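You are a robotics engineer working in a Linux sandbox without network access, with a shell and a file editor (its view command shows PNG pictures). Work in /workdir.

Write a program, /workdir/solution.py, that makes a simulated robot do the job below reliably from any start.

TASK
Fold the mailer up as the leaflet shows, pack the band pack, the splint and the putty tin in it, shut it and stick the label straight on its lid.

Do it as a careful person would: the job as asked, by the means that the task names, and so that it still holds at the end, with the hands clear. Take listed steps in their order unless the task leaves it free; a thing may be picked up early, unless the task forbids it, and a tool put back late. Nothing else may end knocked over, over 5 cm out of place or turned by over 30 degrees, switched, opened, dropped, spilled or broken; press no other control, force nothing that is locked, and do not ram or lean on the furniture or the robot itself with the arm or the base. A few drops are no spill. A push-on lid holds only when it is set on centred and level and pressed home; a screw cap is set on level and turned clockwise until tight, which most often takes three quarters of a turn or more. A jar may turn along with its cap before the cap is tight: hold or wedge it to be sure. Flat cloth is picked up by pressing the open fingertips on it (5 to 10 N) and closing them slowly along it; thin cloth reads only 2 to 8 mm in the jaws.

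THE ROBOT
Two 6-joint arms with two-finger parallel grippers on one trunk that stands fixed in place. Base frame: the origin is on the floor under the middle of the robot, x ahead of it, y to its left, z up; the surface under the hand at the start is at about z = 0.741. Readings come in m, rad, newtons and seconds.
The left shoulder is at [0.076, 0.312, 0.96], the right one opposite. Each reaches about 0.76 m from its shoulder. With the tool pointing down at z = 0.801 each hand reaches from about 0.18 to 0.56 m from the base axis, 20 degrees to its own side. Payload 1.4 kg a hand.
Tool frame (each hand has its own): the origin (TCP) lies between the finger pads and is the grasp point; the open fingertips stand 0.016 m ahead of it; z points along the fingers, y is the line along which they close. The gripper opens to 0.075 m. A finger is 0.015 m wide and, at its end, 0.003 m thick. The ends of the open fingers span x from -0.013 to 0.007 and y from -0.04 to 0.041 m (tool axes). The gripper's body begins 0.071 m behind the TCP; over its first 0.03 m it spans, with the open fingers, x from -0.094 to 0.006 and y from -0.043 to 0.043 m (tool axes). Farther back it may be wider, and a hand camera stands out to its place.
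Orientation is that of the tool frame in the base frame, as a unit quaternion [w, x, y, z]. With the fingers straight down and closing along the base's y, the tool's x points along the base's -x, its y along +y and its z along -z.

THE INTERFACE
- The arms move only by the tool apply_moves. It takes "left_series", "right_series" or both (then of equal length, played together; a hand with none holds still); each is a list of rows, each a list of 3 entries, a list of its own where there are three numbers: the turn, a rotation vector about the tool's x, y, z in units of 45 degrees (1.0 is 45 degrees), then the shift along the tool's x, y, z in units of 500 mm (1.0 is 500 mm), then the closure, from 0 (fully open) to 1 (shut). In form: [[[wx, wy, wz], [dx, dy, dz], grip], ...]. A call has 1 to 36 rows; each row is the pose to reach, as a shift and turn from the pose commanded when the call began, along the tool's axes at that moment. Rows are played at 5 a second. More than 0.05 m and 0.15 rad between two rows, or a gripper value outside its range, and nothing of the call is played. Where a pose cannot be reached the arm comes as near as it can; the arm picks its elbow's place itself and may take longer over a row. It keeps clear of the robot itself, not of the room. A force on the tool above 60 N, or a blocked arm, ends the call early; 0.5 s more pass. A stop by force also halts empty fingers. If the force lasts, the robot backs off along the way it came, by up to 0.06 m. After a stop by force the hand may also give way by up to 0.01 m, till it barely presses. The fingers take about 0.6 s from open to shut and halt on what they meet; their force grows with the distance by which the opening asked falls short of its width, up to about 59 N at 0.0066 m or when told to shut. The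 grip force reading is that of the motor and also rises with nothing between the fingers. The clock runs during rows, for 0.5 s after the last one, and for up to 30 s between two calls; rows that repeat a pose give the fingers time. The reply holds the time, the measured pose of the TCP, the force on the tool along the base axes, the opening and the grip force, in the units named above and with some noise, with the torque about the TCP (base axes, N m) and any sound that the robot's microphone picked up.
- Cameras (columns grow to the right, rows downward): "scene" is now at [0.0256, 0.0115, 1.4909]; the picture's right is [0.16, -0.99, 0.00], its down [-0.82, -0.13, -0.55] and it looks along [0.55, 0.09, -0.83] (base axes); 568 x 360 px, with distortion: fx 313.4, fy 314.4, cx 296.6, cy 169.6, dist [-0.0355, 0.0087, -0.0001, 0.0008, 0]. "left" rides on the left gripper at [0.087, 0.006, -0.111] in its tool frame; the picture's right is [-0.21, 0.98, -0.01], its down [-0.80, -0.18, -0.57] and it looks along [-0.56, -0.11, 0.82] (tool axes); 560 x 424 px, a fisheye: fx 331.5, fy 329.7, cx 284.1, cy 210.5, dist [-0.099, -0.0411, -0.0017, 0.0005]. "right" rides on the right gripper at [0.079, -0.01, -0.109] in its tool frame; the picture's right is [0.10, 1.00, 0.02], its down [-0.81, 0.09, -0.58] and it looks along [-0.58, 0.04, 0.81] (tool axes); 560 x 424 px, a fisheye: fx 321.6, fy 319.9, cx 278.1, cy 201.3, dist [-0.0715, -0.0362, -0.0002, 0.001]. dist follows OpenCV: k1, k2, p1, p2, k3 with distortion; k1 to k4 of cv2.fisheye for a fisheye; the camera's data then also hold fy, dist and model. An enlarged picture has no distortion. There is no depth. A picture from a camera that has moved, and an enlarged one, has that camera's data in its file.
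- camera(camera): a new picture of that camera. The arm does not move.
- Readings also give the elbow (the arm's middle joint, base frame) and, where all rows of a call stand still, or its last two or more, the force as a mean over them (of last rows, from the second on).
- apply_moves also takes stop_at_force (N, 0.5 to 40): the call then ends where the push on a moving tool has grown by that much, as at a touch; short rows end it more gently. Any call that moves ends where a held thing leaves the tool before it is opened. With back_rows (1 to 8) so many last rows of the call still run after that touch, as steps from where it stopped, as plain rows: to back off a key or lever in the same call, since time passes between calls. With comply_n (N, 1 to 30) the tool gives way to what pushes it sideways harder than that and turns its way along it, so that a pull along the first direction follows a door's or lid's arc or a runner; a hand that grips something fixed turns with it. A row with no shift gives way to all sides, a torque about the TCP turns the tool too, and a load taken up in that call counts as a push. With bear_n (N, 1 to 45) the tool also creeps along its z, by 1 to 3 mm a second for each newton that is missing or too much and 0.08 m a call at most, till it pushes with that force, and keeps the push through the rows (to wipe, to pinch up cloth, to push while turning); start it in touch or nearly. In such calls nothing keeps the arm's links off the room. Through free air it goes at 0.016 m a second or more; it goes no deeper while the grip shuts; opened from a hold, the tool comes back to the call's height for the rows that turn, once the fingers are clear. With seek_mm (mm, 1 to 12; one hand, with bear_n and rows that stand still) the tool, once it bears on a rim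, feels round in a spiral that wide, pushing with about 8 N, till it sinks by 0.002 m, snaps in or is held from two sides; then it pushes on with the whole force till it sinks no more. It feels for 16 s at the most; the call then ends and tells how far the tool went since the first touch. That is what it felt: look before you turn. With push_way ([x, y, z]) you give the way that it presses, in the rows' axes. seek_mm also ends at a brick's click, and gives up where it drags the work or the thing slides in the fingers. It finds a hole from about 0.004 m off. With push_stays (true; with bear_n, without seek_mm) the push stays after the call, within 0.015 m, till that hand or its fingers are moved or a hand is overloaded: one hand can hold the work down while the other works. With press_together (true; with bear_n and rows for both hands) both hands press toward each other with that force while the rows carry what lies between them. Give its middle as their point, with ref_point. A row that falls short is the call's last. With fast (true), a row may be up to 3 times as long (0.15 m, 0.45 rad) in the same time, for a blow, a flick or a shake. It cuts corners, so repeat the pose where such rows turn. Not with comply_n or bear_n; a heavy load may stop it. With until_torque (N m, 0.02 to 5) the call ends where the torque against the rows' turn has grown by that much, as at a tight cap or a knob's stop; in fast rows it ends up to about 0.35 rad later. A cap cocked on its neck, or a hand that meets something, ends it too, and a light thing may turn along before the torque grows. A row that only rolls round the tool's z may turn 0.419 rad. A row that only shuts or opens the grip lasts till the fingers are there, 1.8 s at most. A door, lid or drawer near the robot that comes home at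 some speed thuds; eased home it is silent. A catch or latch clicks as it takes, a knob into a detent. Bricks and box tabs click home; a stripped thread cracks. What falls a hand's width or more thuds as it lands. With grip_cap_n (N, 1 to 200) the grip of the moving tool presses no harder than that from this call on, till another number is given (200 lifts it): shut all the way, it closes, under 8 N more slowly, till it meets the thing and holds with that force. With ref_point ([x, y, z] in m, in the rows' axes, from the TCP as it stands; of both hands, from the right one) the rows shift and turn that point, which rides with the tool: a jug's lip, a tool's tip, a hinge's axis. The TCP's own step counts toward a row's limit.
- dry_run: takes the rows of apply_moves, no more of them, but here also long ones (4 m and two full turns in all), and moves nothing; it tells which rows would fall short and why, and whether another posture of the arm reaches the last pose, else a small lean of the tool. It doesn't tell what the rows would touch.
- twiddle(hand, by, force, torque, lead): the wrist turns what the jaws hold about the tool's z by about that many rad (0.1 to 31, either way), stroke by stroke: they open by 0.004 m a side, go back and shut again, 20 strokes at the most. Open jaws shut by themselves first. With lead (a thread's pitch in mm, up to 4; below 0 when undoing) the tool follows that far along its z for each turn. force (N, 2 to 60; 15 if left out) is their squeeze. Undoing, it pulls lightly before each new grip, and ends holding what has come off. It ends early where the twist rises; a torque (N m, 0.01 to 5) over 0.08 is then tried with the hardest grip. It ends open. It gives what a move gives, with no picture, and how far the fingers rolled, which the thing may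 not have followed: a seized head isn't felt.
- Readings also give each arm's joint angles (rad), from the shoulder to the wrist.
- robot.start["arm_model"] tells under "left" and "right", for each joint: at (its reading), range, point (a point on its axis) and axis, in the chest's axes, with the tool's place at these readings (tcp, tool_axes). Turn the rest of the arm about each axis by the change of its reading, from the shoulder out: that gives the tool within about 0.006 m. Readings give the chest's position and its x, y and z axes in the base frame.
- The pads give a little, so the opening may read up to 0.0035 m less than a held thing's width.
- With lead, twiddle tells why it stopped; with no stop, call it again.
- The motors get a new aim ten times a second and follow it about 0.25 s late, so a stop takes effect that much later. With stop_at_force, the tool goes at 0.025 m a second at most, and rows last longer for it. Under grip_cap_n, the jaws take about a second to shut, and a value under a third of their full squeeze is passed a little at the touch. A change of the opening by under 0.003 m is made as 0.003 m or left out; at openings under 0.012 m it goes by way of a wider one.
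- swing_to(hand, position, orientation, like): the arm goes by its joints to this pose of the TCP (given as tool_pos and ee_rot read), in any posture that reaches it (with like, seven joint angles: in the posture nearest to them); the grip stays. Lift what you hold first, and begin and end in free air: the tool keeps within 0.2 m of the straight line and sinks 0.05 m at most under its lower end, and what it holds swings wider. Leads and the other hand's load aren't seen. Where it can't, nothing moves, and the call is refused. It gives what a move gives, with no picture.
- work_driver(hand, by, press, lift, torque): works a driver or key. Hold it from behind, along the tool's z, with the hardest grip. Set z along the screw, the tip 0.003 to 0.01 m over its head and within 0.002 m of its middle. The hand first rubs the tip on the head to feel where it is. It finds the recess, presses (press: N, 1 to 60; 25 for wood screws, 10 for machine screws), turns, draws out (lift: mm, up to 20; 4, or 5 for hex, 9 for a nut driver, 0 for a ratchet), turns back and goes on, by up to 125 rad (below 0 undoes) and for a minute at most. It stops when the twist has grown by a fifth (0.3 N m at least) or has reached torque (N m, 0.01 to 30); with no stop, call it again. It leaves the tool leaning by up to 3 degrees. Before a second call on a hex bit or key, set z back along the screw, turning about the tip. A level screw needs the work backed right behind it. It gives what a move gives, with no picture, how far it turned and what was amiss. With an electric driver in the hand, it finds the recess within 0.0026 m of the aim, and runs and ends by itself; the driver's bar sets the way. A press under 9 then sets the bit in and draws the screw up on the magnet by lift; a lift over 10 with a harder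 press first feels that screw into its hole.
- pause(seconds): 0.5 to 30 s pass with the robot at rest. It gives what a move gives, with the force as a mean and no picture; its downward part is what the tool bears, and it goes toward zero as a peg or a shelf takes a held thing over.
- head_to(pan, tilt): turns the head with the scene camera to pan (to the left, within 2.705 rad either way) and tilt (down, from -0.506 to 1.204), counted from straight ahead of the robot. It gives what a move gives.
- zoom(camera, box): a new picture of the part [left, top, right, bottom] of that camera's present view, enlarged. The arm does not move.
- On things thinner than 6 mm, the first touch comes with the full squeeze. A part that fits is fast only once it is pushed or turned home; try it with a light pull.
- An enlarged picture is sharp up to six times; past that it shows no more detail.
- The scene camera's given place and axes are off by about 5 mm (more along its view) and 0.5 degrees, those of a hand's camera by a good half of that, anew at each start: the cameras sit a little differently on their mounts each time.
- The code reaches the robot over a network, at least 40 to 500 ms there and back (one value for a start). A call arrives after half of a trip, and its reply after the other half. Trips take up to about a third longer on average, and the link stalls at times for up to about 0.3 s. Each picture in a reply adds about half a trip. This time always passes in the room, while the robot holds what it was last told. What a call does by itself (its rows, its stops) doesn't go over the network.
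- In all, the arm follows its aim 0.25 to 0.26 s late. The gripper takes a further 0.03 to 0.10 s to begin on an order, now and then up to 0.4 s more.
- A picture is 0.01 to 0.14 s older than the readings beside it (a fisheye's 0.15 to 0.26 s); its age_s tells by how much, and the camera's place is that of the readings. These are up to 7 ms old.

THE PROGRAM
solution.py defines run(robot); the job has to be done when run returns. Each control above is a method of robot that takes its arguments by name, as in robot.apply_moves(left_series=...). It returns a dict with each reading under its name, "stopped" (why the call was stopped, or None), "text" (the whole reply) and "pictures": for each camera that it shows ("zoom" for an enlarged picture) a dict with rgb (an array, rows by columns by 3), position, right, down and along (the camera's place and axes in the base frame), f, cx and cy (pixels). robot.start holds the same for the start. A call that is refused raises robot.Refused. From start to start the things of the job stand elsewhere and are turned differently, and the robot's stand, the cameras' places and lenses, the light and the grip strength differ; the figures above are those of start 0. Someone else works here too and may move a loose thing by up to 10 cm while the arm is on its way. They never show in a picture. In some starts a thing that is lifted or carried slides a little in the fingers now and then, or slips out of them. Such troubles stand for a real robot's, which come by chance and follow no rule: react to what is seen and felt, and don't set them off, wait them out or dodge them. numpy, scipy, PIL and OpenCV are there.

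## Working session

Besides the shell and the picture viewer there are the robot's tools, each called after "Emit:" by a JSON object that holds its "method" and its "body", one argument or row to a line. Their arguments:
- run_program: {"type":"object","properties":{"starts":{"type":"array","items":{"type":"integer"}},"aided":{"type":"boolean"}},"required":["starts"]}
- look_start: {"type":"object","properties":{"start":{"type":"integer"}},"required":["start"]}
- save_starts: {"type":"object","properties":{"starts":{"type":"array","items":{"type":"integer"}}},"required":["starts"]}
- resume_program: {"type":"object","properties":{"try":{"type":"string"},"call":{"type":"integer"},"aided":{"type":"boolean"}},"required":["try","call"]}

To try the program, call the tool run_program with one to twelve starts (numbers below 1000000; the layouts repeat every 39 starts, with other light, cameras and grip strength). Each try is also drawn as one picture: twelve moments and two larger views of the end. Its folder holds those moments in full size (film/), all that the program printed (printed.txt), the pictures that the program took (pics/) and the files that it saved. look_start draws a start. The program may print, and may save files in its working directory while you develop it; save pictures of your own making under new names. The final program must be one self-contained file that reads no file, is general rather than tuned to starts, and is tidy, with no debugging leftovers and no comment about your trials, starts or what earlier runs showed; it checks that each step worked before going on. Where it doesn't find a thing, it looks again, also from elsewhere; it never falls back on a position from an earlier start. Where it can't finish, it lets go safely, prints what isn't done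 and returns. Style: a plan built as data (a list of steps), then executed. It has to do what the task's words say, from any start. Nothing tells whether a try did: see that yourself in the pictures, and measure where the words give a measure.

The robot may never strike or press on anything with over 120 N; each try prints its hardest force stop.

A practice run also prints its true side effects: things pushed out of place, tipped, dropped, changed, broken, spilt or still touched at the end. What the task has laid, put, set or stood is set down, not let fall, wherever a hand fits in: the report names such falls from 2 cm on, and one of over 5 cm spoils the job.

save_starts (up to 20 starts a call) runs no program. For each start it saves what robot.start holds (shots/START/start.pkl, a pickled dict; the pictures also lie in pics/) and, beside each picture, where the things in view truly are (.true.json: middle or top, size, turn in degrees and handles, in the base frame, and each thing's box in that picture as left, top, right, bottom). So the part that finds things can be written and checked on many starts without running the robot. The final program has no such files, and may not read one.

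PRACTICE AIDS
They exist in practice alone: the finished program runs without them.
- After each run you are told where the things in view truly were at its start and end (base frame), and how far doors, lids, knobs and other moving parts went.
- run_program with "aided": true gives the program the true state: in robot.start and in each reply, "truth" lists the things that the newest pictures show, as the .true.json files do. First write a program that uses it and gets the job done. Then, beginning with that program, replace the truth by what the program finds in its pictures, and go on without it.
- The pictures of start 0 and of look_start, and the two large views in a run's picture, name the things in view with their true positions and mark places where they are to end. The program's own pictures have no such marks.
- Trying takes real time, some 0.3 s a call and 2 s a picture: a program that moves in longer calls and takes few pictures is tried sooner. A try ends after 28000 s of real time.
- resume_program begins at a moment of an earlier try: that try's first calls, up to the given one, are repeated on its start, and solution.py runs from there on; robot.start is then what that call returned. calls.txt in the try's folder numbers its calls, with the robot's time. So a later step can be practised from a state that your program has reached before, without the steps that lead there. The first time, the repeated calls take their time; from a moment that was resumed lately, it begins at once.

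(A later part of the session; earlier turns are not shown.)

```bash
cd /workdir; cat tools/trk.py; cat tools/ed.py; sed -n '/^class View/,/^def /p' src/core.py src/sight.py | head -30
```

```text
import sys;sys.path.insert(0,'/workdir/tools')
from layouts import *
from mont import mont
def view(p):
    p=dict(p);p['rgb']=cv2.imdecode(p['rgb'],1);return View(p)
def draw(f,M,A,tag=''):
    im=np.clip(f.view.rgb[...,::-1],0,255).astype('u1').copy();P=f.places(f.state(M,A));px,_,w=f.showing(P,f.silhouette(P))
    for p in px[w>0]: cv2.circle(im,tuple(int(round(v*8)) for v in p),7,(0,0,255),-1,shift=3)
    cv2.putText(im,tag,(4,16),0,.55,(0,255,255),1);return im
FLAT={n:0. for n in PANELS}
def scene_fix(v,M):
    def parts(x): return level(x[0],x[1],x[2],x[3]),about(v.given[:3,3],(x[4],x[5],0))
    x,ok=fit_outline(v,greenness(v.rgb),lambda x:apply(inverse(parts(x)[1])@parts(x)[0],BLANK_OUTLINE),np.r_[M[:3,3],yaw_of(M),0,0],np.array([.02,.02,.015,.05,.01,.01]),(8,5,3,2))
    M,C=parts(x);return M,inverse(v.given)@C@v.given,ok.mean(),x[4:]/DEG
if __name__=='__main__':
  bad=[]
  for st in map(int,sys.argv[1:]):
    D=pickle.load(open(f'/workdir/runs/108_start{st}/data.pkl','rb'))
    v=view(D[0]['pics'][0]);f=MailerFit(v,.741);t=time.time();M=f.unpack(f.locate(f.state(level(.4,0,0,0),FLAT),range(0,360,10)))[0]
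    M,C,ok,e=scene_fix(v,M);T=D[0]['truth']['mailer'];G=M[:3,3]-T['centre'];print(st,G*1e3,yaw_of(M)/DEG-T['yaw'],ok,e*10,time.time()-t);A=FLAT
    for i,d in enumerate(D[1:],1):
        v=view(d['pics'][0]);v.pose=v.given@C;t=time.time();f=MailerFit(v,M[2,3]);prev=D[i-1]['angles']
        exp={**A,**{n:a for n,a in d['guess'][1].items() if abs(a-prev.get(n,0))>1}}
        M,A,q=f.track(d['guess'][0],*([A,exp] if exp!=A else [A]));T=d['truth'].get('mailer',T)
        tr={TRUE_NAMES[n[7:]]:u['now'] for n,u in d['truth'].items() if 'now' in u}
        er={n:A[n]-a for n,a in tr.items() if n.split()[-1] not in('top','inner')}
        for h in HANDS:
            if h+' top' in tr and h+' inner' in tr: er[h+' inner']=rolled(A,h)-rolled(tr,h)
        big=' '.join(f'{SHORT[n]}{tr[n]:.0f}{e:+.0f}' for n,e in er.items() if abs(e)>2.5)
        print(i,d['tag'][:12],(M[:3,3]-T['centre']-G)[:2]*1e3,'%.1f q%.2f %.1fs'%(yaw_of(M)/DEG-T['yaw'],q,time.time()-t),'F%.0f B%.0f'%(A['front'],A['back']),big)
        if any(abs(e)>6 for e in er.values()): bad.append(draw(f,M,A,f'{st}/{i} {big}'))
  if bad: mont(bad[:6],'/workdir/tmp/m.jpg',3,.8)
def sub(f,*pairs):
    f='/workdir/'+(f if '/' in f else 'src/'+f);s=open(f).read()
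    for a,b in zip(pairs[::2],pairs[1::2]):
        assert a in s,(f,a);s=s.replace(a,b)
    open(f,'w').write(s)
def cut(f,a,b,new):
    f='/workdir/'+(f if '/' in f else 'src/'+f);s=open(f).read();i=s.index(a);j=s.index(b,i) if b else len(s);open(f,'w').write(s[:i]+new+s[j:])
class View:
    """A picture with its camera's lens and place."""

    def __init__(self, data):
        self.rgb = cv2.GaussianBlur(np.asarray(data["rgb"], np.float32), (0, 0), 0.8)
        u, _, vt = np.linalg.svd(np.column_stack([data["right"], data["down"], data["along"]]))
        self.given = pose(u @ vt, data["position"])
        self.pose = self.given
        self.focal = np.array([data["f"], data.get("fy", data["f"])], float)
        self.centre = np.array([data["cx"], data["cy"]], float)
        self.model = data.get("model")
        self.dist = np.asarray(data.get("dist", np.zeros(5)), float)
        self.size = np.array(self.rgb.shape[1::-1])

    def project(self, points, place=None):
        T = self.pose if place is None else place
        c = (np.asarray(points, float) - T[:3, 3]) @ T[:3, :3]
        k = self.dist
        if self.model == "fisheye":
            r = np.hypot(c[..., 0], c[..., 1]) + 1e-12
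            t = np.minimum(np.arctan2(r, c[..., 2]), 1.25)
            t2 = t * t
            xy = c[..., :2] * (t * (1 + t2 * (k[0] + t2 * (k[1] + t2 * (k[2] + t2 * k[3])))) / r)[..., None]
        else:
            xy = c[..., :2] / np.maximum(c[..., 2:], 1e-3)
            if self.model:
                x, y = xy[..., 0], xy[..., 1]
                r2 = np.minimum(x * x + y * y, 3.0)
                g = 1 + r2 * (k[0] + r2 * (k[1] + r2 * k[4]))
                xy = np.stack([x * g + 2 * k[2] * x * y + k[3] * (r2 + 2 * x * x),
```

```bash
cd /workdir; cat > tools/lidv.py <<'E'
import sys,json,glob,pickle;sys.path[:0]=['tools','.']
from solution import *
from builtins import print
from pic import zoomfile
def load(run,call):
    f=zoomfile(run,call);d=json.load(open(f[:-3]+'json'));d['rgb']=cv2.imread(f)[...,::-1];return View(d)
if __name__=='__main__':
  for f in sorted(glob.glob('runs/120*/bads.pkl')):
    run=f.split('/')[1]
    for b in [b for b in pickle.load(open(f,'rb')) if b['guesses'][-1]['lid']>30][:1]:
        v=load(run,b['call']);v.pose=b['pose']
        A={**b['guesses'][0],'lid':70,'tuck':100}
        M,A,c=MailerFit(v,b['height'],{**b['locked'],**{n:A[n] for n in('tuck','left wing','right wing')},'front':89.5,'back':90.5}).track(b['mailer'],[b['guesses'][0],A],b['turns'])
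        angles=np.arange(36,93,.25);across=np.array([(x,244,0) for x in (*range(-84,-50),*range(64,84))])*MM
        P=np.array([apply(M@folded({'back':90.5,'lid':a})['lid'],across) for a in angles]);sh=hues(sample(v.rgb,v.project(P)))
        st=np.linalg.norm(np.median(sh[8:]-sh[:-8],axis=1),axis=1)
        print(run,'%.0f %.2f'%(A['lid'],c),' '.join('%d'%(100*st[k:k+8].max()) for k in range(0,len(st),8)))
E
python3 tools/lidv.py 2>&1 | tail; python3 -c "print(*range(38,93,2))"
```

```text
120_start40 92 0.97 4 1 1 1 0 0 1 1 0 0 0 1 0 0 0 0 0 0 0 3 4 10 30 29 6 11 54 58
120_start42 91 0.96 3 0 1 0 1 1 1 0 1 0 0 1 2 1 3 5 17 11 2 1 1 1 0 3 7 15 38 40
120_start52 96 0.96 3 2 1 1 0 0 1 0 1 0 0 1 0 0 0 0 0 0 0 1 2 3 8 17 17 9 41 42
120_start62 91 0.95 2 1 16 16 6 2 1 0 0 1 0 0 1 0 2 3 23 26 14 6 9 7 5 9 3 14 73 82
120_start77 96 0.97 1 1 1 0 0 0 3 16 16 7 3 0 0 0 1 0 1 0 0 0 0 0 0 0 0 0 0 0
38 40 42 44 46 48 50 52 54 56 58 60 62 64 66 68 70 72 74 76 78 80 82 84 86 88 90 92
```

```bash
cd /workdir; cp -r src old/src_before_lid; python3 - <<'E'
import sys;sys.path.insert(0,'tools')
from ed import *
cut('shut.py','def flap_bending','def work_flaps','''def flap_bending(hand, flap, angles, over, rest, press):
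    """Stops that take a flap of the standing lid by its faces, bend it over and let it go where it should rest."""
    s, now = SIDE[hand], angles[flap]
    skews, (radius, clear) = np.arange(20, 71, 10), (26, 88) if flap == "tuck" else (20, 65)

    def stop(angle, opening=0, back=0):
        grasp = astride(flap, *flap_spot(hand, flap, radius), {**angles, flap: angle}, [angle], 270 - s * skews,
                        closure=closure_for(opening), force=(0, 0, 0 if opening else -press), speed=0.08)
        return replace(grasp, poses=grasp.poses @ pose(None, -back * MM * EZ), costs=np.tile((skews / 30 - 1.6) ** 2, 2))

    return ([stop(now, 40, min(clear, 72)), stop(now, 40), stop(now)] + [stop(angle) for angle in np.linspace(now, over, 6)[1:]]
            + [stop((over + rest) / 2), stop(rest), stop(rest, 40), stop(rest, 40, 5), stop(rest, 40, clear)])


def wing_nipping(hand, angles):
    """Stops that roll a bent wing over with one finger and nip it against the lid."""
    wing = f"{hand} wing"
    lid, now = folded(angles)["lid"][:3, :3], angles[wing]
    inward, out = lid[:, 2], SIDE[hand] * EX

    def stop(angle, off=0):
        then = {**angles, wing: angle}
        place = folded(then)[wing]
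        point = apply(place, np.array([*flap_spot(hand, wing, 38), 0]) * MM) / MM + off * out
        opening = 38 * math.sin(max(angle, 90) * DEG) + np.interp(angle, (110, 135, 170), (16, 7, 2))
        like = both(near(2, -out, 70), near(1, inward, np.interp(angle, (90, 150), (30, 17)), True))
        push = np.interp(angle, (now, now + 40, 130, 170), (0, 3.2, 2.5, 0))
        return touch(point, -place[:3, 2], like, inward, angles=then, closure=closure_for(opening), speed=0.04,
                     without=(wing, "lid"), force=-push * out)

    way = [stop(now, 22)] + [stop(angle) for angle in np.linspace(now, 156, 7)]
    return way + eased([stop(95, 30)] + [stop(angle) for angle in (95, 115, 135, 153)])


''')
cut('shut.py','def fold_tuck','def fold_wing','''def bend_tuck(bench, attempt):
    work_flaps(bench, bench.plan("left", flap_bending("left", "tuck", bench.angles, 82, 43, 5)))


''')
sub('shut.py','flap_nipping(hand, f"{hand} wing", angles)','wing_nipping(hand, angles)')
cut('shut.py','def lid_lowering',None,'''def lid_lowering(hand, angles):
    """Stops that roll the tuck over with one finger, nip it toward the lid and lower both till it is behind the front wall."""
    def stop(lid, tuck, push=(0, 0), wider=0, back=0):
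        then, lean = {**angles, "lid": lid, "tuck": tuck}, max(lid - 26, -12)
        places = folded(then)
        opening = (3 + 30 * math.sin(max(tuck, 90) * DEG)) / math.cos((lid - lean) * DEG) + wider
        point = apply(places["tuck"], np.array([*flap_spot(hand, "tuck", 30), 0]) * MM) / MM
        turns, costs = leaning(-EY, lean, (0,))
        nip = touch(point, -places["tuck"][:3, 2], lambda _: costs, -EY, turns, angles=then, closure=closure_for(opening),
                    force=places["lid"][:3, :3] @ (0, -push[0], push[1]), without=LID_PANELS + ("front",), speed=0.045)
        return replace(nip, poses=nip.poses @ pose(None, -back * MM * EZ))

    lid, tuck = angles["lid"], angles["tuck"]
    nipped = max(lid + 3, 20)
    rolling = zip(np.linspace((lid, tuck), (nipped, 132), 5), (0, 3.5, 6, 6, 5), (14, 12, 8, 3, 0))
    return ([stop(lid, tuck, wider=14, back=35)] + [stop(*bends, (push, 0), wider) for bends, push, wider in rolling]
            + [stop(angle, 132, (np.interp(angle, (20, 50), (5, 1.5)), min(1.5, (angle - lid) / 25)))
               for angle in np.linspace(nipped, TUCKED, 5)[1:]]
            + [stop(TUCKED, 101, (0.5, 1.5)), stop(TUCKED, 101, wider=3, back=12), stop(TUCKED, 101, wider=3, back=50)])


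def lid_pressing(angles):
    """Stops that press the lid down by its fold with the shut fingertips."""
    def stop(angle, press=0.0, off=0):
        return on_panel("lid", -25, 228, {**angles, "lid": angle}, off, like=near(2, (0.2, 0.15, -1), 30),
                        force=-press * EZ, without=("lid", "tuck"), speed=0.05)

    now = min(angles["lid"], 84)
    return ([stop(now, off=35), stop(now)] + [stop(angle, 2.5) for angle in np.linspace(now, 90, 4)[1:]]
            + [stop(90, 11), stop(90), stop(90, off=50)])


def tuck_in(bench, attempt):
    plan_labelling(bench)  # once the lid is down, the box cannot be moved
    stroke = bench.plan("left", lid_lowering("left", bench.angles))
    bench.play(bench.begin(stroke)[:-3])
    bench.settle(stroke[:-3], 2.5)
    bench.play(stroke[-3:])
    bench.angles.update(stroke.stops[-1].angles)


def press_lid(bench, attempt):
    stroke = bench.plan("left", lid_pressing(bench.angles))
    bench.play(bench.begin(stroke)[:-2])
    bench.rig.wait(5 + 5 * attempt)
    bench.play(stroke[-2:])
''')
sub('shut.py','LID_TOP = np','''TUCKED = 70  # the lid's angle when the tuck's tip is well behind the front wall
LID_TOP = np''')
sub('blank.py','PANELS = _panels()\n','PANELS = _panels()\nLID_PANELS = ("lid", "tuck", "left wing", "right wing")\n')
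sub('work.py','''"""The creases that need not be measured: of the shut box, of locked sides and of what still lies flat."""''','''"""The creases that are not measured: of what still lies flat, is locked or is hidden under the lid."""''',
''' if flat(name) or "lid" in self.achieved}''',''' if flat(name) or name in LID_PANELS[1:] and self.angles["lid"] > LOWERED}''',
'''(89.6, 80, 99, 89.5, 89.5)))
''','''(89.6, 80, 99, 89.5, 89.5)))
        if self.angles["lid"] > LOWERED:
            known.update(front=89.4, back=90.5)
''')
sub('sight.py','BEND_INDEX = {','LOWERED = 36  # the angle from which the lid hides its flaps\nBEND_INDEX = {','"tuck": (-8, 135)','"tuck": (-8, 110)','("wing", (-8, 135))','("wing", (-8, 112))')
open('src/sight.py','a').write('''

def lid_angle(view, mailer):
    """A lowered lid has much the same outline at any angle. Its fold tells it: from behind, the first edge across the box."""
    angles, beside_label = np.arange(LOWERED, 93, 0.25), [(x, 244, 0) for x in (*range(-84, -50), *range(64, 84))]
    places = mailer @ np.array([folded({"back": 90.5, "lid": angle})["lid"] for angle in angles])
    shades = hues(sample(view.rgb, view.project(apply(places, np.array(beside_label) * MM))))
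    steps = np.linalg.norm(np.median(shades[8:] - shades[:-8], axis=1), axis=1)
    steps[unit(apply(inverse(places[:-8]), view.pose[:3, 3]))[:, 2] > -0.04] = 0
    first = np.argmax(steps >= min(0.08, steps.max()))
    return float(min(90, angles[first + np.argmax(steps[first:first + 10]) + 4]))
''')
sub('look.py','''            mailer, angles, cover = fit.track(mailer, guesses, turns)
''','''            mailer, angles, cover = fit.track(mailer, guesses, turns)
            if angles["lid"] > LOWERED and "right side" in bench.achieved:
                angles["lid"] = lid_angle(fit.view, mailer)
                angles["tuck"] = 100 if angles["lid"] > 60 else 72
''')
sub('plan.py','''Step("fold the tuck flap", fold_tuck, crease("tuck"), 85, 65, TRAY)''','''Step("bend the tuck flap", bend_tuck, crease("tuck"), 32, 24, TRAY)''',
'''    Step("shut the lid", shut_lid, achieved("lid"), stand=TRAY),
''','''    Step("tuck the lid in", tuck_in, crease("lid"), 61, 61, TRAY),
    Step("press the lid home", press_lid, crease("lid"), 86, 75, AS_IT_LIES),
''')
sub('slide.py','if stand.ahead else bench.mailer','if stand.ahead and bench.angles["lid"] < LOWERED else bench.mailer')
E
grep -n "def hues" src/*.py; cat > exp/l2.py <<'E'
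def tell(b,tag):
    b.rig.grip('right',b.arms['right'].closure);T=TRUE_ANGLES
    log(f" [{NOW[0]:.0f}] {tag}: tip{b.tip('left')} F{b.mailer[:3,:3].T@b.arms['left'].force} o{b.arms['left'].opening*1e3:.0f} |",*(n+' %.1f'%T[n]+'?'*(n not in FRESH) for n in ('lid','tuck','front') if n in T))
def go(b):
    A=b.angles
    def un(a,off=0,f=0):
        then={**A,'tuck':a};P=folded(then)['tuck']
        return touch(apply(P,np.array([-20,292,3+off])*MM)/MM,P[:3,2],near(2,(0.7,0.7,0),50),angles=then,without=('tuck',),force=f*EZ)
    try:
        st=b.plan('left',[un(98,25),un(98),un(80,0,2),un(60,0,3.5),un(40,0,4),un(70),un(70,25)]);r=b.begin(st);b.play(r[:4]);tell(b,'unbent');b.play(r[4:]);b.step_back()
    except Trouble as e: log(e);b.recover()
    b.angles['tuck']=70;find_mailer(b)
    st=b.plan("left", lid_lowering("left", b.angles))
    rest=b.begin(st)
    for k in range(len(rest.stops)):
        b.play(rest[k:k+1]);tell(b,k)
        if k in(4,8,9): shot(b,(0,0,100))
    b.angles.update(st.stops[-1].angles);b.step_back();find_mailer(b)
    press_lid(b,0);tell(b,'pressed');b.step_back();find_mailer(b)
E
sh r.sh 120_start42 722 l2; python3 - <<'E' 2>&1 | tail -20
import sys;sys.path.insert(0,'tools')
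from fsn import *
b=rsnap('120_start42','shut the lid')
for t,l in ((101,-3),(42,0),(72,45)):
    A={**b.angles,'tuck':t,'lid':l};st=b.plan('left',lid_lowering('left',A));print(st.cost,[(inverse(b.mailer)@T)[:3,2]*9 for T in st.poses[::3]],[round((1-s.closure)*75) for s in st.stops])
print(b.plan('left',lid_pressing({**A,'lid':70,'tuck':100})).cost)
A=b.angles
def un(a,off=0,f=0):
        then={**A,'tuck':a};P=folded(then)['tuck']
        return touch(apply(P,np.array([-20,292,3+off])*MM)/MM,P[:3,2],near(2,(0.7,0.7,0),50),angles=then,without=('tuck',),force=f*EZ)
st=b.plan('left',[un(98,25),un(98),un(80,0,2),un(60,0,3.5),un(40,0,4),un(70),un(70,25)]);print(st.cost)
E
```

```text
src/survey.py:50:def hues(rgb):
8.618893894614942 [array([7, -1, -5]), array([6, -1, -7]), array([2, 1, -9]), array([0, 6, -6]), array([0, 6, -6])] [47, 47, 44, 40, 34, 28, 28, 28, 28, 28, 36, 39, 39]
10.617244180801752 [array([7, -1, -5]), array([6, -1, -7]), array([2, 1, -9]), array([0, 6, -6]), array([0, 6, -6])] [48, 48, 47, 44, 38, 28, 28, 28, 28, 28, 36, 39, 39]
0.29232235888190766 [array([0, 3, -9]), array([0, 3, -8]), array([-0, 4, -8]), array([0, 6, -6]), array([0, 6, -6])] [51, 51, 49, 44, 36, 28, 28, 28, 28, 28, 36, 39, 39]
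0.17329719947241828
0.637250133440552
```

Emit:
{"method": "resume_program", "body": {
  "try": "120_start42",
  "call": 722,
  "aided": true
}}

```text
start 42: the program ran to its end; ended at 1664 s after 14 calls; force stops 0; side effects: none; picture: runs/139_start42/film.png
truly, at the start (base frame, m): mailer middle [0.408, -0.012, 0.748], turned -125.0 degrees; band pack middle [0.351, 0.244, 0.756], turned -4.0 degrees; mailer inside top [0.412, -0.015, 0.75], turned -125.0 degrees; splint middle [0.482, -0.425, 0.755], turned 66.0 degrees; putty tin middle [0.627, 0.16, 0.756], turned 38.0 degrees; label middle [0.662, -0.281, 0.822], turned -62.0 degrees; mailer right wall top middle [0.312, -0.152, 0.748], turned to 0.0 degrees (shut 90.0, open 0.0); mailer right inner wall middle [0.292, -0.18, 0.748], turned to 0.0 degrees (shut 90.0, open 0.0); mailer right outer wall middle [0.332, -0.123, 0.748], turned to 0.0 degrees (shut 90.0, open 0.0); mailer right back ear middle [0.411, -0.169, 0.748], turned to 0.0 degrees (shut 90.0, open 0.0); mailer front wall middle [0.332, 0.04, 0.748], turned to 0.0 degrees (shut 90.0, open 0.0); mailer left front ear middle [0.405, 0.145, 0.748], turned to -0.0 degrees (shut 90.0, open 0.0); mailer right front ear middle [0.26, -0.065, 0.748], turned to -0.0 degrees (shut 90.0, open 0.0); mailer right lid wing middle [0.495, -0.213, 0.748], turned to 0.0 degrees (shut 90.0, open 0.0); mailer left outer wall middle [0.485, 0.099, 0.748], turned to 0.0 degrees (shut 90.0, open 0.0); mailer back wall middle [0.485, -0.065, 0.748], turned to -0.0 degrees (shut 90.0, open 0.0)
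truly, at the end (base frame, m): mailer middle [0.437, 0.023, 0.748], turned -89.0 degrees; band pack middle [0.441, -0.03, 0.759], turned 1.0 degrees; mailer inside top [0.441, 0.024, 0.75], turned -89.0 degrees; splint middle [0.439, 0.079, 0.758], turned 0.0 degrees; putty tin middle [0.442, 0.026, 0.759], turned 29.0 degrees; label middle [0.662, -0.281, 0.822], turned -62.0 degrees; mailer left wall top middle [0.436, 0.124, 0.811], turned to 91.0 degrees (shut 90.0, open 0.0); mailer left lid wing middle [0.472, 0.116, 0.872], turned to 91.2 degrees (shut 90.0, open 0.0); mailer left outer wall middle [0.436, 0.127, 0.78], turned to 89.6 degrees (shut 90.0, open 0.0); mailer left inner wall middle [0.436, 0.12, 0.78], turned to 88.3 degrees (shut 90.0, open 0.0); mailer right wall top middle [0.439, -0.077, 0.811], turned to 93.0 degrees (shut 90.0, open 0.0); mailer right lid wing middle [0.475, -0.068, 0.872], turned to 91.0 degrees (shut 90.0, open 0.0)
truly, parts that move: mailer right wall top turns from 90 (shut) to 0 (open) degrees: 0 at the start, 0 to 93 on the way, 93 at the end; mailer right inner wall turns from 90 (shut) to 0 (open) degrees: 0 at the start, 0 to 0 on the way, 0 at the end; mailer right outer wall turns from 90 (shut) to 0 (open) degrees: 0 at the start, 0 to 0 on the way, 0 at the end; mailer right back ear turns from 90 (shut) to 0 (open) degrees: 0 at the start, 0 to 0 on the way, 0 at the end; mailer front wall turns from 90 (shut) to 0 (open) degrees: 0 at the start, 0 to 89.1 on the way, 89.1 at the end; mailer left front ear turns from 90 (shut) to 0 (open) degrees: -0 at the start, -0 to -0 on the way, -0 at the end; mailer right front ear turns from 90 (shut) to 0 (open) degrees: -0 at the start, -0 to -0 on the way, -0 at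 the end; mailer right lid wing turns from 90 (shut) to 0 (open) degrees: 0 at the start, 0 to 91.1 on the way, 91 at the end
```

```bash
cd /workdir; cat runs/$(ls runs | tail -1)/log.txt | grep -v "MOVED [bsp]" | cut -c1-200
```

```text
   MOVED mailer [1653s] [2 -4 0] 0 begin>travel>follow
 [1657] unbent: tip[-14 36 257] F[0 0 -1] o0 | lid -0.0 tuck 97.5 front 89.1
CRASH                                                                                                                   ~~~~^^^
  File "solution.py", line 2655, in astr
    if n in b.locked_creases() and abs(a-t)<4: continue
            ~~~~~~~~~~~~~~~~^^
  File "solution.py", line 1459, in locked_creases
    known = {name: self.angles[name] for name in PANELS if flat(name) or name in LID_PANELS[1:] and self.angles["lid"] > LOWERED}
                                                           ~~~~^^^^^^
  File "solution.py", line 1457, in flat
    return not name or not self.angles[name] and not self.seen[name] and flat(PANELS[name][0])
                           ~~~~~~~~~~~^^^^^^
KeyError: 'floor'
```

```bash
cd /workdir; python3 - <<'E'
import sys;sys.path.insert(0,'tools')
from ed import *
cut('exp/l2.py','    A=b.angles','    st=b.plan("left", lid_l',"    b.angles['floor']=b.seen['floor']=0\n")
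E
sh r.sh 120_start42 722 l2
```

```text
(no output)
```

Emit:
{"method": "resume_program", "body": {
  "try": "120_start42",
  "call": 722,
  "aided": true
}}

```text
start 42: the program ran to its end; ended at 1713 s after 51 calls; force stops 0; side effects: kit box lid is still touched; kit box flap is still touched; picture: runs/140_start42/film.png
truly, at the start (base frame, m): mailer middle [0.408, -0.012, 0.748], turned -125.0 degrees; band pack middle [0.351, 0.244, 0.756], turned -4.0 degrees; mailer inside top [0.412, -0.015, 0.75], turned -125.0 degrees; splint middle [0.482, -0.425, 0.755], turned 66.0 degrees; putty tin middle [0.627, 0.16, 0.756], turned 38.0 degrees; label middle [0.662, -0.281, 0.822], turned -62.0 degrees; mailer right wall top middle [0.312, -0.152, 0.748], turned to 0.0 degrees (shut 90.0, open 0.0); mailer right inner wall middle [0.292, -0.18, 0.748], turned to 0.0 degrees (shut 90.0, open 0.0); mailer right outer wall middle [0.332, -0.123, 0.748], turned to 0.0 degrees (shut 90.0, open 0.0); mailer right back ear middle [0.411, -0.169, 0.748], turned to 0.0 degrees (shut 90.0, open 0.0); mailer front wall middle [0.332, 0.04, 0.748], turned to 0.0 degrees (shut 90.0, open 0.0); mailer left front ear middle [0.405, 0.145, 0.748], turned to -0.0 degrees (shut 90.0, open 0.0); mailer right front ear middle [0.26, -0.065, 0.748], turned to -0.0 degrees (shut 90.0, open 0.0); mailer right lid wing middle [0.495, -0.213, 0.748], turned to 0.0 degrees (shut 90.0, open 0.0); mailer left outer wall middle [0.485, 0.099, 0.748], turned to 0.0 degrees (shut 90.0, open 0.0); mailer back wall middle [0.485, -0.065, 0.748], turned to -0.0 degrees (shut 90.0, open 0.0)
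truly, at the end (base frame, m): mailer middle [0.27, 0.384, 0.882], turned 0.0 degrees; band pack middle [0.324, 0.404, 0.873], turned 95.0 degrees; mailer inside top [0.27, 0.388, 0.882], turned 0.0 degrees; splint middle [0.206, 0.41, 0.9], turned 95.0 degrees; putty tin middle [0.255, 0.418, 0.886], turned 138.0 degrees; label middle [0.662, -0.281, 0.822], turned -62.0 degrees; mailer lid middle [0.294, 0.462, 0.979], turned to 20.4 degrees (shut 90.0, open 0.0); mailer tuck flap middle [0.302, 0.457, 1.01], turned to 172.0 degrees (shut 90.0, open 0.0); mailer left lid wing middle [0.205, 0.438, 1.002], turned to 91.1 degrees (shut 90.0, open 0.0); mailer left wall top middle [0.187, 0.403, 0.965], turned to 91.0 degrees (shut 90.0, open 0.0); mailer back wall middle [0.272, 0.452, 0.892], turned to 89.0 degrees (shut 90.0, open 0.0); mailer left inner wall middle [0.183, 0.393, 0.935], turned to 88.4 degrees (shut 90.0, open 0.0); mailer right lid wing middle [0.383, 0.438, 0.957], turned to 90.9 degrees (shut 90.0, open 0.0); mailer left outer wall middle [0.177, 0.393, 0.937], turned to 89.6 degrees (shut 90.0, open 0.0); mailer front wall middle [0.282, 0.335, 0.929], turned to 90.4 degrees (shut 90.0, open 0.0); mailer right wall top middle [0.381, 0.404, 0.915], turned to 92.9 degrees (shut 90.0, open 0.0)
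truly, parts that move: mailer right wall top turns from 90 (shut) to 0 (open) degrees: 0 at the start, 0 to 93 on the way, 92.9 at the end; mailer right inner wall turns from 90 (shut) to 0 (open) degrees: 0 at the start, 0 to 0 on the way, 0 at the end; mailer right outer wall turns from 90 (shut) to 0 (open) degrees: 0 at the start, 0 to 0 on the way, 0 at the end; mailer right back ear turns from 90 (shut) to 0 (open) degrees: 0 at the start, 0 to 0 on the way, 0 at the end; mailer front wall turns from 90 (shut) to 0 (open) degrees: 0 at the start, 0 to 90.4 on the way, 90.4 at the end; mailer left front ear turns from 90 (shut) to 0 (open) degrees: -0 at the start, -0 to 89.5 on the way, 89.5 at the end; mailer right front ear turns from 90 (shut) to 0 (open) degrees: -0 at the start, -0 to -0 on the way, -0 at the end; mailer right lid wing turns from 90 (shut) to 0 (open) degrees: 0 at the start, 0 to 91.1 on the way, 90.9 at the end
```

```bash
cd /workdir; R=$(ls runs | tail -1); cat runs/$R/log.txt | grep -v "MOVED [bsp]" | cut -c1-200; python3 - <<E
import glob,cv2,numpy as np
F=sorted(glob.glob('runs/$R/pics/*zoom.png'))[1:7];I=[cv2.resize(cv2.imread(f),(400,253)) for f in F];I+=[I[0]*0]*(6-len(I));cv2.imwrite('tmp/m.png',np.vstack([np.hstack(I[:3]),np.hstack(I[3:])]))
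E
```

```text
 [1654] 0: tip[-21 57 184] F[0 2 2] o47 | lid -0.2 tuck 100.8 front 89.1
 [1657] 1: tip[-21 46 170] F[0 -1 2] o44 | lid 6.3 tuck 120.6 front 89.1
 [1659] 2: tip[-24 36 151] F[-0 -1 0] o39 | lid 5.3 tuck 133.3 front 89.2
 [1661] 3: tip[-22 34 148] F[0 -2 2] o34 | lid 5.4 tuck 141.0 front 89.3
 [1664] 4: tip[-23 32 142] F[1 1 3] o28 | lid 9.1 tuck 148.4 front 89.3
   MOVED mailer [1666s] [-17 -2 0] 1 
 [1667] 5: tip[-21 9 138] F[0 1 3] o28 | lid 12.0 tuck 149.9 front 89.3
   MOVED mailer [1668s] [-4 -2 0] 0 
 [1669] 6: tip[-20 -4 131] F[-0 3 2] o28 | lid 20.4 tuck 151.0 front 89.4
 [1671] 7: tip[-21 -17 118] F[-0 -1 4] o28 | lid 34.0 tuck 151.1 front 89.4
 [1674] 8: tip[-22 -26 100] F[-1 -0 4] o28 | lid 50.0 tuck 151.7 front 89.4
   MOVED mailer [1675s] [-8 1 0] 0 
 [1676] 9: tip[-21 -36 98] F[1 2 2] o37 | lid 49.1 tuck 143.0 front 89.4
   MOVED mailer [1678s] [-17 -1 0] 0 
 [1679] 10: tip[-21 -46 105] F[1 0 1] o37 | lid 41.6 tuck 142.8 front 89.4
   MOVED mailer [1682s] [-27 -1 8] 0 
 [1683] 11: tip[-21 -80 122] F[1 1 0] o40 | lid 32.0 tuck 138.7 front 89.4
   MOVED mailer [1687s] [-68 370 116] 88 go>step_back>travel>follow
  SEEN [1687s] [335 464 748] -4 err[40 73] -3.7 c[24 76] 1s | F=89 B=90 lid=-5(!8) tuck=101(!172) Lbe=90 Lw=92 Rfe=90 Rbe=90 Ro=90 Ri=179 Rw=91
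   MOVED mailer [1692s] [91 142 -66] 27 begin>travel>follow
   MOVED mailer [1698s] [-15 -135 4] 0 
   MOVED mailer [1706s] [-5 -37 -19] -1 
 [1707] pressed: tip[-21 -42 116] F[-0 0 -1] o10 | lid 30.8 tuck 172.0 front 90.4
   MOVED mailer [1708s] [-96 23 93] -26 go>step_back>travel>follow
  SEEN [1708s] [329 474 748] -9 err[59 90] -8.8 c[79 79] 3s | F=60(!90) B=88 lid=-7(!20) tuck=49(!172) Lbe=90 Lw=58(!91) Rfe=90 Rbe=90 Ro=90 Ri=179 Rw=61(!91)
```

View /workdir/tmp/m.png

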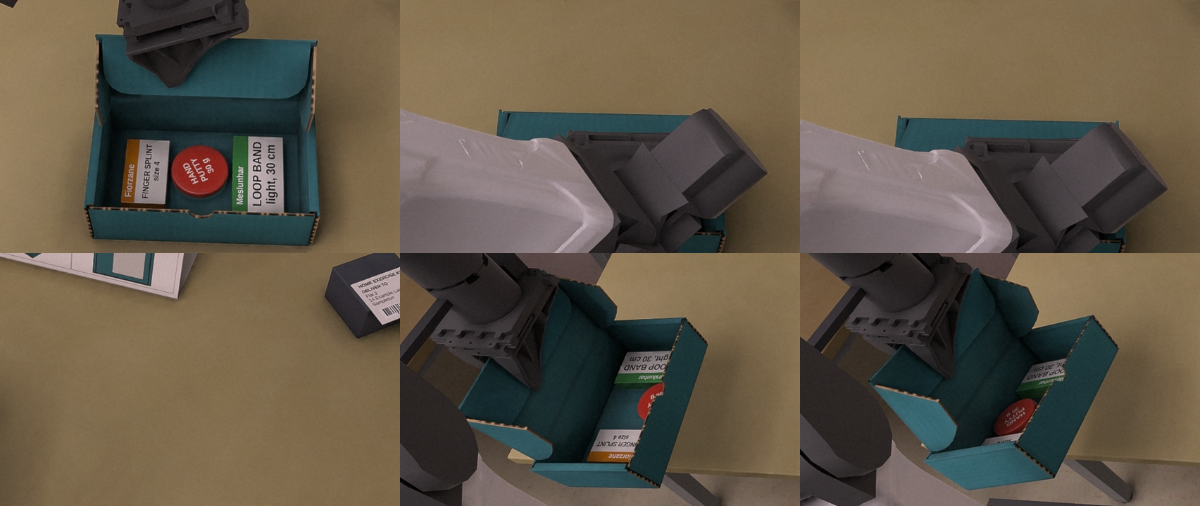

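```bash
cd /workdir; python3 - <<'E'
import sys;sys.path.insert(0,'tools')
from ed import *
cut('shut.py','    lid, tuck = angles["lid"], angles["tuck"]','def lid_pressing','''    lid, tuck = angles["lid"], angles["tuck"]
    rolling = np.linspace((lid, tuck, 12), (lid + 6, max(112, tuck + 18), 0), 4)
    return ([stop(lid, tuck, wider=12, back=35)] + [stop(a, b, (min(4, (b - tuck) / 9), 0), wider) for a, b, wider in rolling]
            + [stop(angle, 130, (np.interp(angle, (20, 45, 70), (2.5, 1.4, 1)), min(1.2, (angle - lid) / 28)))
               for angle in np.linspace(min(lid + 14, 60), TUCKED, 5)]
            + [stop(TUCKED, 101, (0.3, 1.2)), stop(TUCKED, 101, wider=10, back=8), stop(TUCKED, 101, wider=16, back=60)])


''')
sub('shut.py','''    bench.play(bench.begin(stroke)[:-3])
    bench.settle(stroke[:-3], 2.5)
''','''    bench.play(bench.begin(stroke)[:4])
    bench.settle(stroke[:5], 3)
    bench.play(stroke[5:-3])
    bench.settle(stroke[:-3], 2)
''')
sub('motion.py','''        return self.play({hand: [(read, closure) for read in self.arms[hand].to_read(T[chosen])]})''',
'''        closures = [self.arms[hand].closure] * (count // 2) + [closure] * count
        return self.play({hand: list(zip(self.arms[hand].to_read(T[chosen]), closures))})''',
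'"""Goes through joint vectors as briskly as rows allow."""','"""Goes through joint vectors as briskly as rows allow; the fingers move half way."""')
E
sh r.sh 120_start42 722 l2; cat > z.sh <<'E'
# montage of the newest run's zooms: sh z.sh FROM TO
cd /workdir; R=$(ls runs | tail -1); python3 - <<F
import glob,cv2,numpy as np
F=sorted(glob.glob('runs/$R/pics/*zoom.png'))[$1:$2];I=[cv2.resize(cv2.imread(f),(400,253)) for f in F];I+=[I[0]*0]*(-len(I)%3);cv2.imwrite('tmp/m.png',np.vstack([np.hstack(I[k:k+3]) for k in range(0,len(I),3)]))
F
E
```

```text
(no output)
```

Emit:
{"method": "resume_program", "body": {
  "try": "120_start42",
  "call": 722,
  "aided": true
}}

```text
start 42: the program ran to its end; ended at 1709 s after 45 calls; force stops 0; side effects: none; picture: runs/141_start42/film.png
truly, at the start (base frame, m): mailer middle [0.408, -0.012, 0.748], turned -125.0 degrees; band pack middle [0.351, 0.244, 0.756], turned -4.0 degrees; mailer inside top [0.412, -0.015, 0.75], turned -125.0 degrees; splint middle [0.482, -0.425, 0.755], turned 66.0 degrees; putty tin middle [0.627, 0.16, 0.756], turned 38.0 degrees; label middle [0.662, -0.281, 0.822], turned -62.0 degrees; mailer right wall top middle [0.312, -0.152, 0.748], turned to 0.0 degrees (shut 90.0, open 0.0); mailer right inner wall middle [0.292, -0.18, 0.748], turned to 0.0 degrees (shut 90.0, open 0.0); mailer right outer wall middle [0.332, -0.123, 0.748], turned to 0.0 degrees (shut 90.0, open 0.0); mailer right back ear middle [0.411, -0.169, 0.748], turned to 0.0 degrees (shut 90.0, open 0.0); mailer front wall middle [0.332, 0.04, 0.748], turned to 0.0 degrees (shut 90.0, open 0.0); mailer left front ear middle [0.405, 0.145, 0.748], turned to -0.0 degrees (shut 90.0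, open 0.0); mailer right front ear middle [0.26, -0.065, 0.748], turned to -0.0 degrees (shut 90.0, open 0.0); mailer right lid wing middle [0.495, -0.213, 0.748], turned to 0.0 degrees (shut 90.0, open 0.0); mailer left outer wall middle [0.485, 0.099, 0.748], turned to 0.0 degrees (shut 90.0, open 0.0); mailer back wall middle [0.485, -0.065, 0.748], turned to -0.0 degrees (shut 90.0, open 0.0)
truly, at the end (base frame, m): mailer middle [0.414, 0.077, 0.748], turned -93.0 degrees; band pack middle [0.41, 0.018, 0.759], turned -2.0 degrees; splint middle [0.415, 0.134, 0.758], turned -3.0 degrees; putty tin middle [0.414, 0.077, 0.759], turned 27.0 degrees; label middle [0.662, -0.281, 0.822], turned -62.0 degrees; mailer left lid wing middle [0.416, 0.169, 0.828], turned to 90.9 degrees (shut 90.0, open 0.0); mailer left wall top middle [0.419, 0.177, 0.811], turned to 90.9 degrees (shut 90.0, open 0.0); mailer left outer wall middle [0.42, 0.181, 0.78], turned to 89.6 degrees (shut 90.0, open 0.0); mailer left inner wall middle [0.419, 0.174, 0.78], turned to 88.4 degrees (shut 90.0, open 0.0); mailer tuck flap middle [0.357, 0.08, 0.862], turned to 78.4 degrees (shut 90.0, open 0.0); mailer lid middle [0.426, 0.077, 0.846], turned to 53.3 degrees (shut 90.0, open 0.0); mailer front wall middle [0.354, 0.08, 0.78], turned to 90.9 degrees (shut 90.0, open 0.0)
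truly, parts that move: mailer right wall top turns from 90 (shut) to 0 (open) degrees: 0 at the start, 0 to 93 on the way, 92.9 at the end; mailer right inner wall turns from 90 (shut) to 0 (open) degrees: 0 at the start, 0 to 0 on the way, 0 at the end; mailer right outer wall turns from 90 (shut) to 0 (open) degrees: 0 at the start, 0 to 0 on the way, 0 at the end; mailer right back ear turns from 90 (shut) to 0 (open) degrees: 0 at the start, 0 to 0 on the way, 0 at the end; mailer front wall turns from 90 (shut) to 0 (open) degrees: 0 at the start, 0 to 91.2 on the way, 90.9 at the end; mailer left front ear turns from 90 (shut) to 0 (open) degrees: -0 at the start, -0 to -0 on the way, -0 at the end; mailer right front ear turns from 90 (shut) to 0 (open) degrees: -0 at the start, -0 to -0 on the way, -0 at the end; mailer right lid wing turns from 90 (shut) to 0 (open) degrees: 0 at the start, 0 to 91.1 on the way, 90.7 at the end
```

```bash
cd /workdir; R=$(ls runs | tail -1); cat runs/$R/log.txt | grep -v "MOVED [bsp]" | cut -c1-200
```

```text
 [1655] 0: tip[-20 55 185] F[-0 -0 0] o45 | lid -0.2 tuck 99.0 front 89.1
 [1658] 1: tip[-19 49 179] F[0 1 2] o39 | lid 1.2 tuck 109.5 front 89.2
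 [1660] 2: tip[-19 44 172] F[-1 2 2] o35 | lid 4.5 tuck 119.0 front 89.2
 [1662] 3: tip[-20 39 170] F[1 -0 2] o30 | lid 5.9 tuck 121.8 front 89.2
 [1664] 4: tip[-19 32 164] F[1 -1 4] o28 | lid 9.1 tuck 129.3 front 89.4
 [1667] 5: tip[-18 15 152] F[0 2 4] o28 | lid 18.9 tuck 133.3 front 89.4
 [1670] 6: tip[-18 -4 138] F[0 2 3] o28 | lid 33.1 tuck 133.4 front 89.4
 [1672] 7: tip[-18 -20 118] F[-0 1 3] o28 | lid 48.0 tuck 133.2 front 89.4
 [1674] 8: tip[-19 -30 92] F[-1 -0 3] o28 | lid 65.4 tuck 132.2 front 89.4
   MOVED mailer [1676s] [-9 2 0] 1 
 [1677] 9: tip[-20 -43 88] F[0 2 -0] o36 | lid 66.1 tuck 120.4 front 89.4
 [1679] 10: tip[-20 -44 99] F[1 1 -1] o46 | lid 56.9 tuck 114.2 front 89.4
   MOVED mailer [1682s] [-26 2 0] 3 
 [1683] 11: tip[-22 -82 135] F[0 0 -0] o52 | lid 37.6 tuck 97.1 front 89.4
   MOVED mailer [1687s] [23 47 0] -10 go>step_back>travel>follow
  SEEN [1687s] [423 67 748] -96 err[1 -8] -0.8 c[95] 0s | F=89 B=90 lid=36 tuck=101 Lfe=90 Lbe=90 Lw=92 Rfe=90 Rbe=90 Ro=90 Ri=179 Rw=91
   MOVED mailer [1704s] [-8 2 0] 2 
 [1706] pressed: tip[-26 -40 117] F[-0 0 -0] o0 | lid 61.7 tuck 78.4 front 91.0
  SEEN [1709s] [416 70 748] -94 err[2 -7] -0.6 c[94] 1s | lid=55 tuck=72(!78) Lfe=90 Lbe=90 Rfe=90 Rbe=90 Ro=90 Ri=179
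```

```bash
cd /workdir; python3 - <<'E'
import sys;sys.path.insert(0,'tools')
from ed import *
cut('shut.py','def lid_lowering','def lid_pressing','''def lid_lowering(hand, angles):
    """Stops that roll the tuck over with one finger, nip it toward the lid and lower both till it is behind the front wall.

    That finger then swings up and out over the wall, while the other stays on the lid and presses it home.
    """
    def stop(lid, tuck, push=(0, 0), wider=0, upright=0, high=0):
        then, lean = {**angles, "lid": lid, "tuck": tuck}, max(lid - 26, -12)
        places, across = folded(then), rot(EX * lean * DEG) @ EY
        opening = (3 + 30 * math.sin(max(tuck, 90) * DEG)) / math.cos((lid - lean) * DEG)
        point = apply(places["tuck"], np.array([*flap_spot(hand, "tuck", 30), 0]) * MM) / MM + high * EZ
        panel, finger, point = ("lid", EY, point + opening * across) if upright else ("tuck", -EY, point)
        turns, costs = leaning(-EY, lean - upright, (0,))
        return touch(point, -places[panel][:3, 2], lambda _: costs, finger, turns, angles=then, speed=0.05,
                     closure=closure_for(opening + wider), force=places["lid"][:3, :3] @ (0, -push[0], push[1]),
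                     without=LID_PANELS + ("front",))

    lid, tuck = angles["lid"], angles["tuck"]
    rolling = np.linspace((lid, tuck, 12), (lid + 6, max(112, tuck + 18), 0), 4)
    return ([stop(lid, tuck, wider=16, high=35)] + [stop(a, b, (min(4, (b - tuck) / 9), 0), wider) for a, b, wider in rolling]
            + [stop(angle, 130, (np.interp(angle, (20, 45, 70), (2.2, 1.2, 0.8)), min(2.2, (angle - lid) / 17)))
               for angle in np.linspace(min(lid + 14, 62), 70, 5)]
            + [stop(72, 130, (0.8, 2.5), 13, 22), stop(75, 130, (0.8, 3), 32, 43), stop(83, 130, (0.4, 4), 32, 51),
               stop(90, 130, (0, 5), 32, 58), stop(90, 130, (0, 12), 32, 58), stop(90, 130, (0, 0), 32, 58),
               stop(60, 130, (0, 0), 40, 28, 70)])


''')
cut('shut.py','    bench.settle(stroke[:5], 3)','def press_lid','''    bench.settle(stroke[:5], 3)
    bench.play(stroke[5:10])
    bench.play(stroke[10:-2], extra=bench.settle(stroke[:10], 2))
    bench.rig.wait(6)
    bench.play(stroke[-2:])
    bench.angles.update(lid=90, tuck=100)


''')
sub('shut.py',"TUCKED = 70  # the lid's angle when the tuck's tip is well behind the front wall\n",'','stop(90, off=50)]','stop(90, off=95)]','def tuck_in','def shut_lid')
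sub('plan.py','Step("tuck the lid in", tuck_in,','Step("shut the lid", shut_lid,')
sub('work.py','''                self.play(stroke[-1:], extra=extra * way)
''','''                self.play(stroke[-1:], extra=extra * way)
        return extra * way
''')
cut('exp/l2.py','    st=b.plan("left", lid_l',None,'''    @wrapped(Bench,'play')
    def _(old,b,st,**k):
        for i in range(len(st.stops)): old(b,st[i:i+1],**k);tell(b,'%.0f x%.1f'%(st.stops[i].angles['lid'],np.linalg.norm(k.get('extra',0))))
    shut_lid(b,0);b.step_back();find_mailer(b)
    press_lid(b,4);b.step_back();find_mailer(b)
''')
E
sh r.sh 120_start42 722 l2
```

```text
(no output)
```

Emit:
{"method": "resume_program", "body": {
  "try": "120_start42",
  "call": 722,
  "aided": true
}}

```text
start 42: the program ran to its end; ended at 1760 s after 64 calls; force stops 0; side effects: none; picture: runs/142_start42/film.png
truly, at the start (base frame, m): mailer middle [0.408, -0.012, 0.748], turned -125.0 degrees; band pack middle [0.351, 0.244, 0.756], turned -4.0 degrees; mailer inside top [0.412, -0.015, 0.75], turned -125.0 degrees; splint middle [0.482, -0.425, 0.755], turned 66.0 degrees; putty tin middle [0.627, 0.16, 0.756], turned 38.0 degrees; label middle [0.662, -0.281, 0.822], turned -62.0 degrees; mailer right wall top middle [0.312, -0.152, 0.748], turned to 0.0 degrees (shut 90.0, open 0.0); mailer right inner wall middle [0.292, -0.18, 0.748], turned to 0.0 degrees (shut 90.0, open 0.0); mailer right outer wall middle [0.332, -0.123, 0.748], turned to 0.0 degrees (shut 90.0, open 0.0); mailer right back ear middle [0.411, -0.169, 0.748], turned to 0.0 degrees (shut 90.0, open 0.0); mailer front wall middle [0.332, 0.04, 0.748], turned to 0.0 degrees (shut 90.0, open 0.0);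 mailer left front ear middle [0.405, 0.145, 0.748], turned to -0.0 degrees (shut 90.0, open 0.0); mailer right front ear middle [0.26, -0.065, 0.748], turned to -0.0 degrees (shut 90.0, open 0.0); mailer right lid wing middle [0.495, -0.213, 0.748], turned to 0.0 degrees (shut 90.0, open 0.0); mailer left outer wall middle [0.485, 0.099, 0.748], turned to 0.0 degrees (shut 90.0, open 0.0); mailer back wall middle [0.485, -0.065, 0.748], turned to -0.0 degrees (shut 90.0, open 0.0)
truly, at the end (base frame, m): mailer middle [0.436, 0.027, 0.748], turned -88.0 degrees; band pack middle [0.441, -0.027, 0.759], turned 1.0 degrees; mailer inside top [0.44, 0.027, 0.75], turned -88.0 degrees; splint middle [0.438, 0.083, 0.758], turned 1.0 degrees; putty tin middle [0.441, 0.03, 0.759], turned 29.0 degrees; label middle [0.662, -0.281, 0.822], turned -62.0 degrees; mailer left wall top middle [0.434, 0.128, 0.811], turned to 91.0 degrees (shut 90.0, open 0.0); mailer left outer wall middle [0.434, 0.131, 0.78], turned to 89.6 degrees (shut 90.0, open 0.0); mailer left inner wall middle [0.434, 0.124, 0.78], turned to 88.4 degrees (shut 90.0, open 0.0); mailer left lid wing middle [0.434, 0.119, 0.785], turned to 91.2 degrees (shut 90.0, open 0.0); mailer right wall top middle [0.439, -0.073, 0.811], turned to 93.0 degrees (shut 90.0, open 0.0)
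truly, parts that move: mailer right wall top turns from 90 (shut) to 0 (open) degrees: 0 at the start, 0 to 93 on the way, 93 at the end; mailer right inner wall turns from 90 (shut) to 0 (open) degrees: 0 at the start, 0 to 0 on the way, 0 at the end; mailer right outer wall turns from 90 (shut) to 0 (open) degrees: 0 at the start, 0 to 0 on the way, 0 at the end; mailer right back ear turns from 90 (shut) to 0 (open) degrees: 0 at the start, 0 to 0 on the way, 0 at the end; mailer front wall turns from 90 (shut) to 0 (open) degrees: 0 at the start, 0 to 89.4 on the way, 89.4 at the end; mailer left front ear turns from 90 (shut) to 0 (open) degrees: -0 at the start, -0 to -0 on the way, -0 at the end; mailer right front ear turns from 90 (shut) to 0 (open) degrees: -0 at the start, -0 to -0 on the way, -0 at the end; mailer right lid wing turns from 90 (shut) to 0 (open) degrees: 0 at the start, 0 to 91.1 on the way, 91 at the end
```

```bash
cd /workdir; R=$(ls runs | tail -1); cat runs/$R/log.txt | grep -v "MOVED [bsp]" | cut -c1-200
```

```text
 [1656] -3 x0.0: tip[-19 56 187] F[-0 1 0] o45 | lid -1.0 tuck 97.3 front 88.9
 [1659] -1 x0.0: tip[-18 48 182] F[-0 -2 1] o40 | lid 1.9 tuck 103.9 front 89.1
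 [1661] 1 x0.0: tip[-19 44 175] F[0 1 2] o35 | lid 4.3 tuck 116.1 front 89.2
 [1664] 3 x0.0: tip[-19 40 172] F[-1 0 2] o30 | lid 5.8 tuck 121.4 front 89.2
 [1666] 3 x0.7: tip[-19 37 171] F[0 0 3] o30 | lid 5.2 tuck 119.7 front 89.3
 [1668] 11 x0.0: tip[-19 30 163] F[-0 -1 3] o28 | lid 9.1 tuck 130.3 front 89.4
 [1671] 26 x0.0: tip[-19 10 152] F[1 1 3] o28 | lid 21.4 tuck 131.3 front 89.4
 [1674] 40 x0.0: tip[-19 -11 135] F[1 0 5] o28 | lid 36.6 tuck 130.7 front 89.4
 [1676] 55 x0.0: tip[-19 -27 114] F[-0 -2 3] o28 | lid 52.0 tuck 130.3 front 89.4
 [1679] 70 x0.0: tip[-19 -34 85] F[-1 -1 2] o28 | lid 70.5 tuck 128.9 front 89.4
 [1682] 72 x0.0: tip[-19 -42 83] F[-0 0 2] o42 | lid 72.2 tuck 102.1 front 89.4
 [1684] 75 x0.0: tip[-19 -51 82] F[-0 0 2] o61 | lid 75.6 tuck 100.6 front 89.4
 [1686] 83 x0.0: tip[-19 -55 68] F[-0 0 2] o61 | lid 86.0 tuck 96.4 front 89.4
 [1689] 90 x0.0: tip[-18 -55 60] F[-1 0 6] o61 | lid 91.2 tuck 96.5 front 89.3
 [1691] 90 x0.0: tip[-19 -56 59] F[2 0 13] o61 | lid 91.2 tuck 96.5 front 89.3
 [1700] 90 x0.0: tip[-21 -58 61] F[-1 0 -0] o61 | lid 90.7 tuck 96.5 front 89.4
 [1704] 60 x0.0: tip[-21 -50 174] F[1 0 -1] o67 | lid 90.7 tuck 96.5 front 89.4
  SEEN [1708s] [437 19 748] -89 err[1 -9] -1.0 c[96] 0s | lid=90 Lfe=90 Lbe=90 Rfe=90 Rbe=90 Ro=90 Ri=179
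 [1715] 84 x0.0: tip[-24 -43 79] F[1 0 0] o0 | lid 90.7 tuck 96.5 front 89.4
 [1718] 86 x0.0: tip[-27 -48 67] F[-0 -1 0] o0 | lid 90.7 tuck 96.5 front 89.4
 [1720] 88 x0.0: tip[-27 -48 64] F[1 -0 2] o0 | lid 91.2 tuck 96.4 front 89.4
 [1722] 90 x0.0: tip[-27 -48 64] F[-1 -1 3] o0 | lid 91.2 tuck 96.4 front 89.4
 [1724] 90 x0.0: tip[-28 -48 63] F[0 -0 10] o0 | lid 91.2 tuck 96.4 front 89.4
 [1752] 90 x0.0: tip[-24 -44 66] F[1 1 -2] o0 | lid 91.1 tuck 97.0 front 89.4
 [1756] 90 x0.0: tip[-25 -45 160] F[-0 0 -0] o0 | lid 91.1 tuck 97.0 front 89.4
  SEEN [1760s] [437 19 748] -89 err[1 -8] -1.0 c[95] 0s | lid=90 Lfe=90 Lbe=90 Rfe=90 Rbe=90 Ro=90 Ri=179
```

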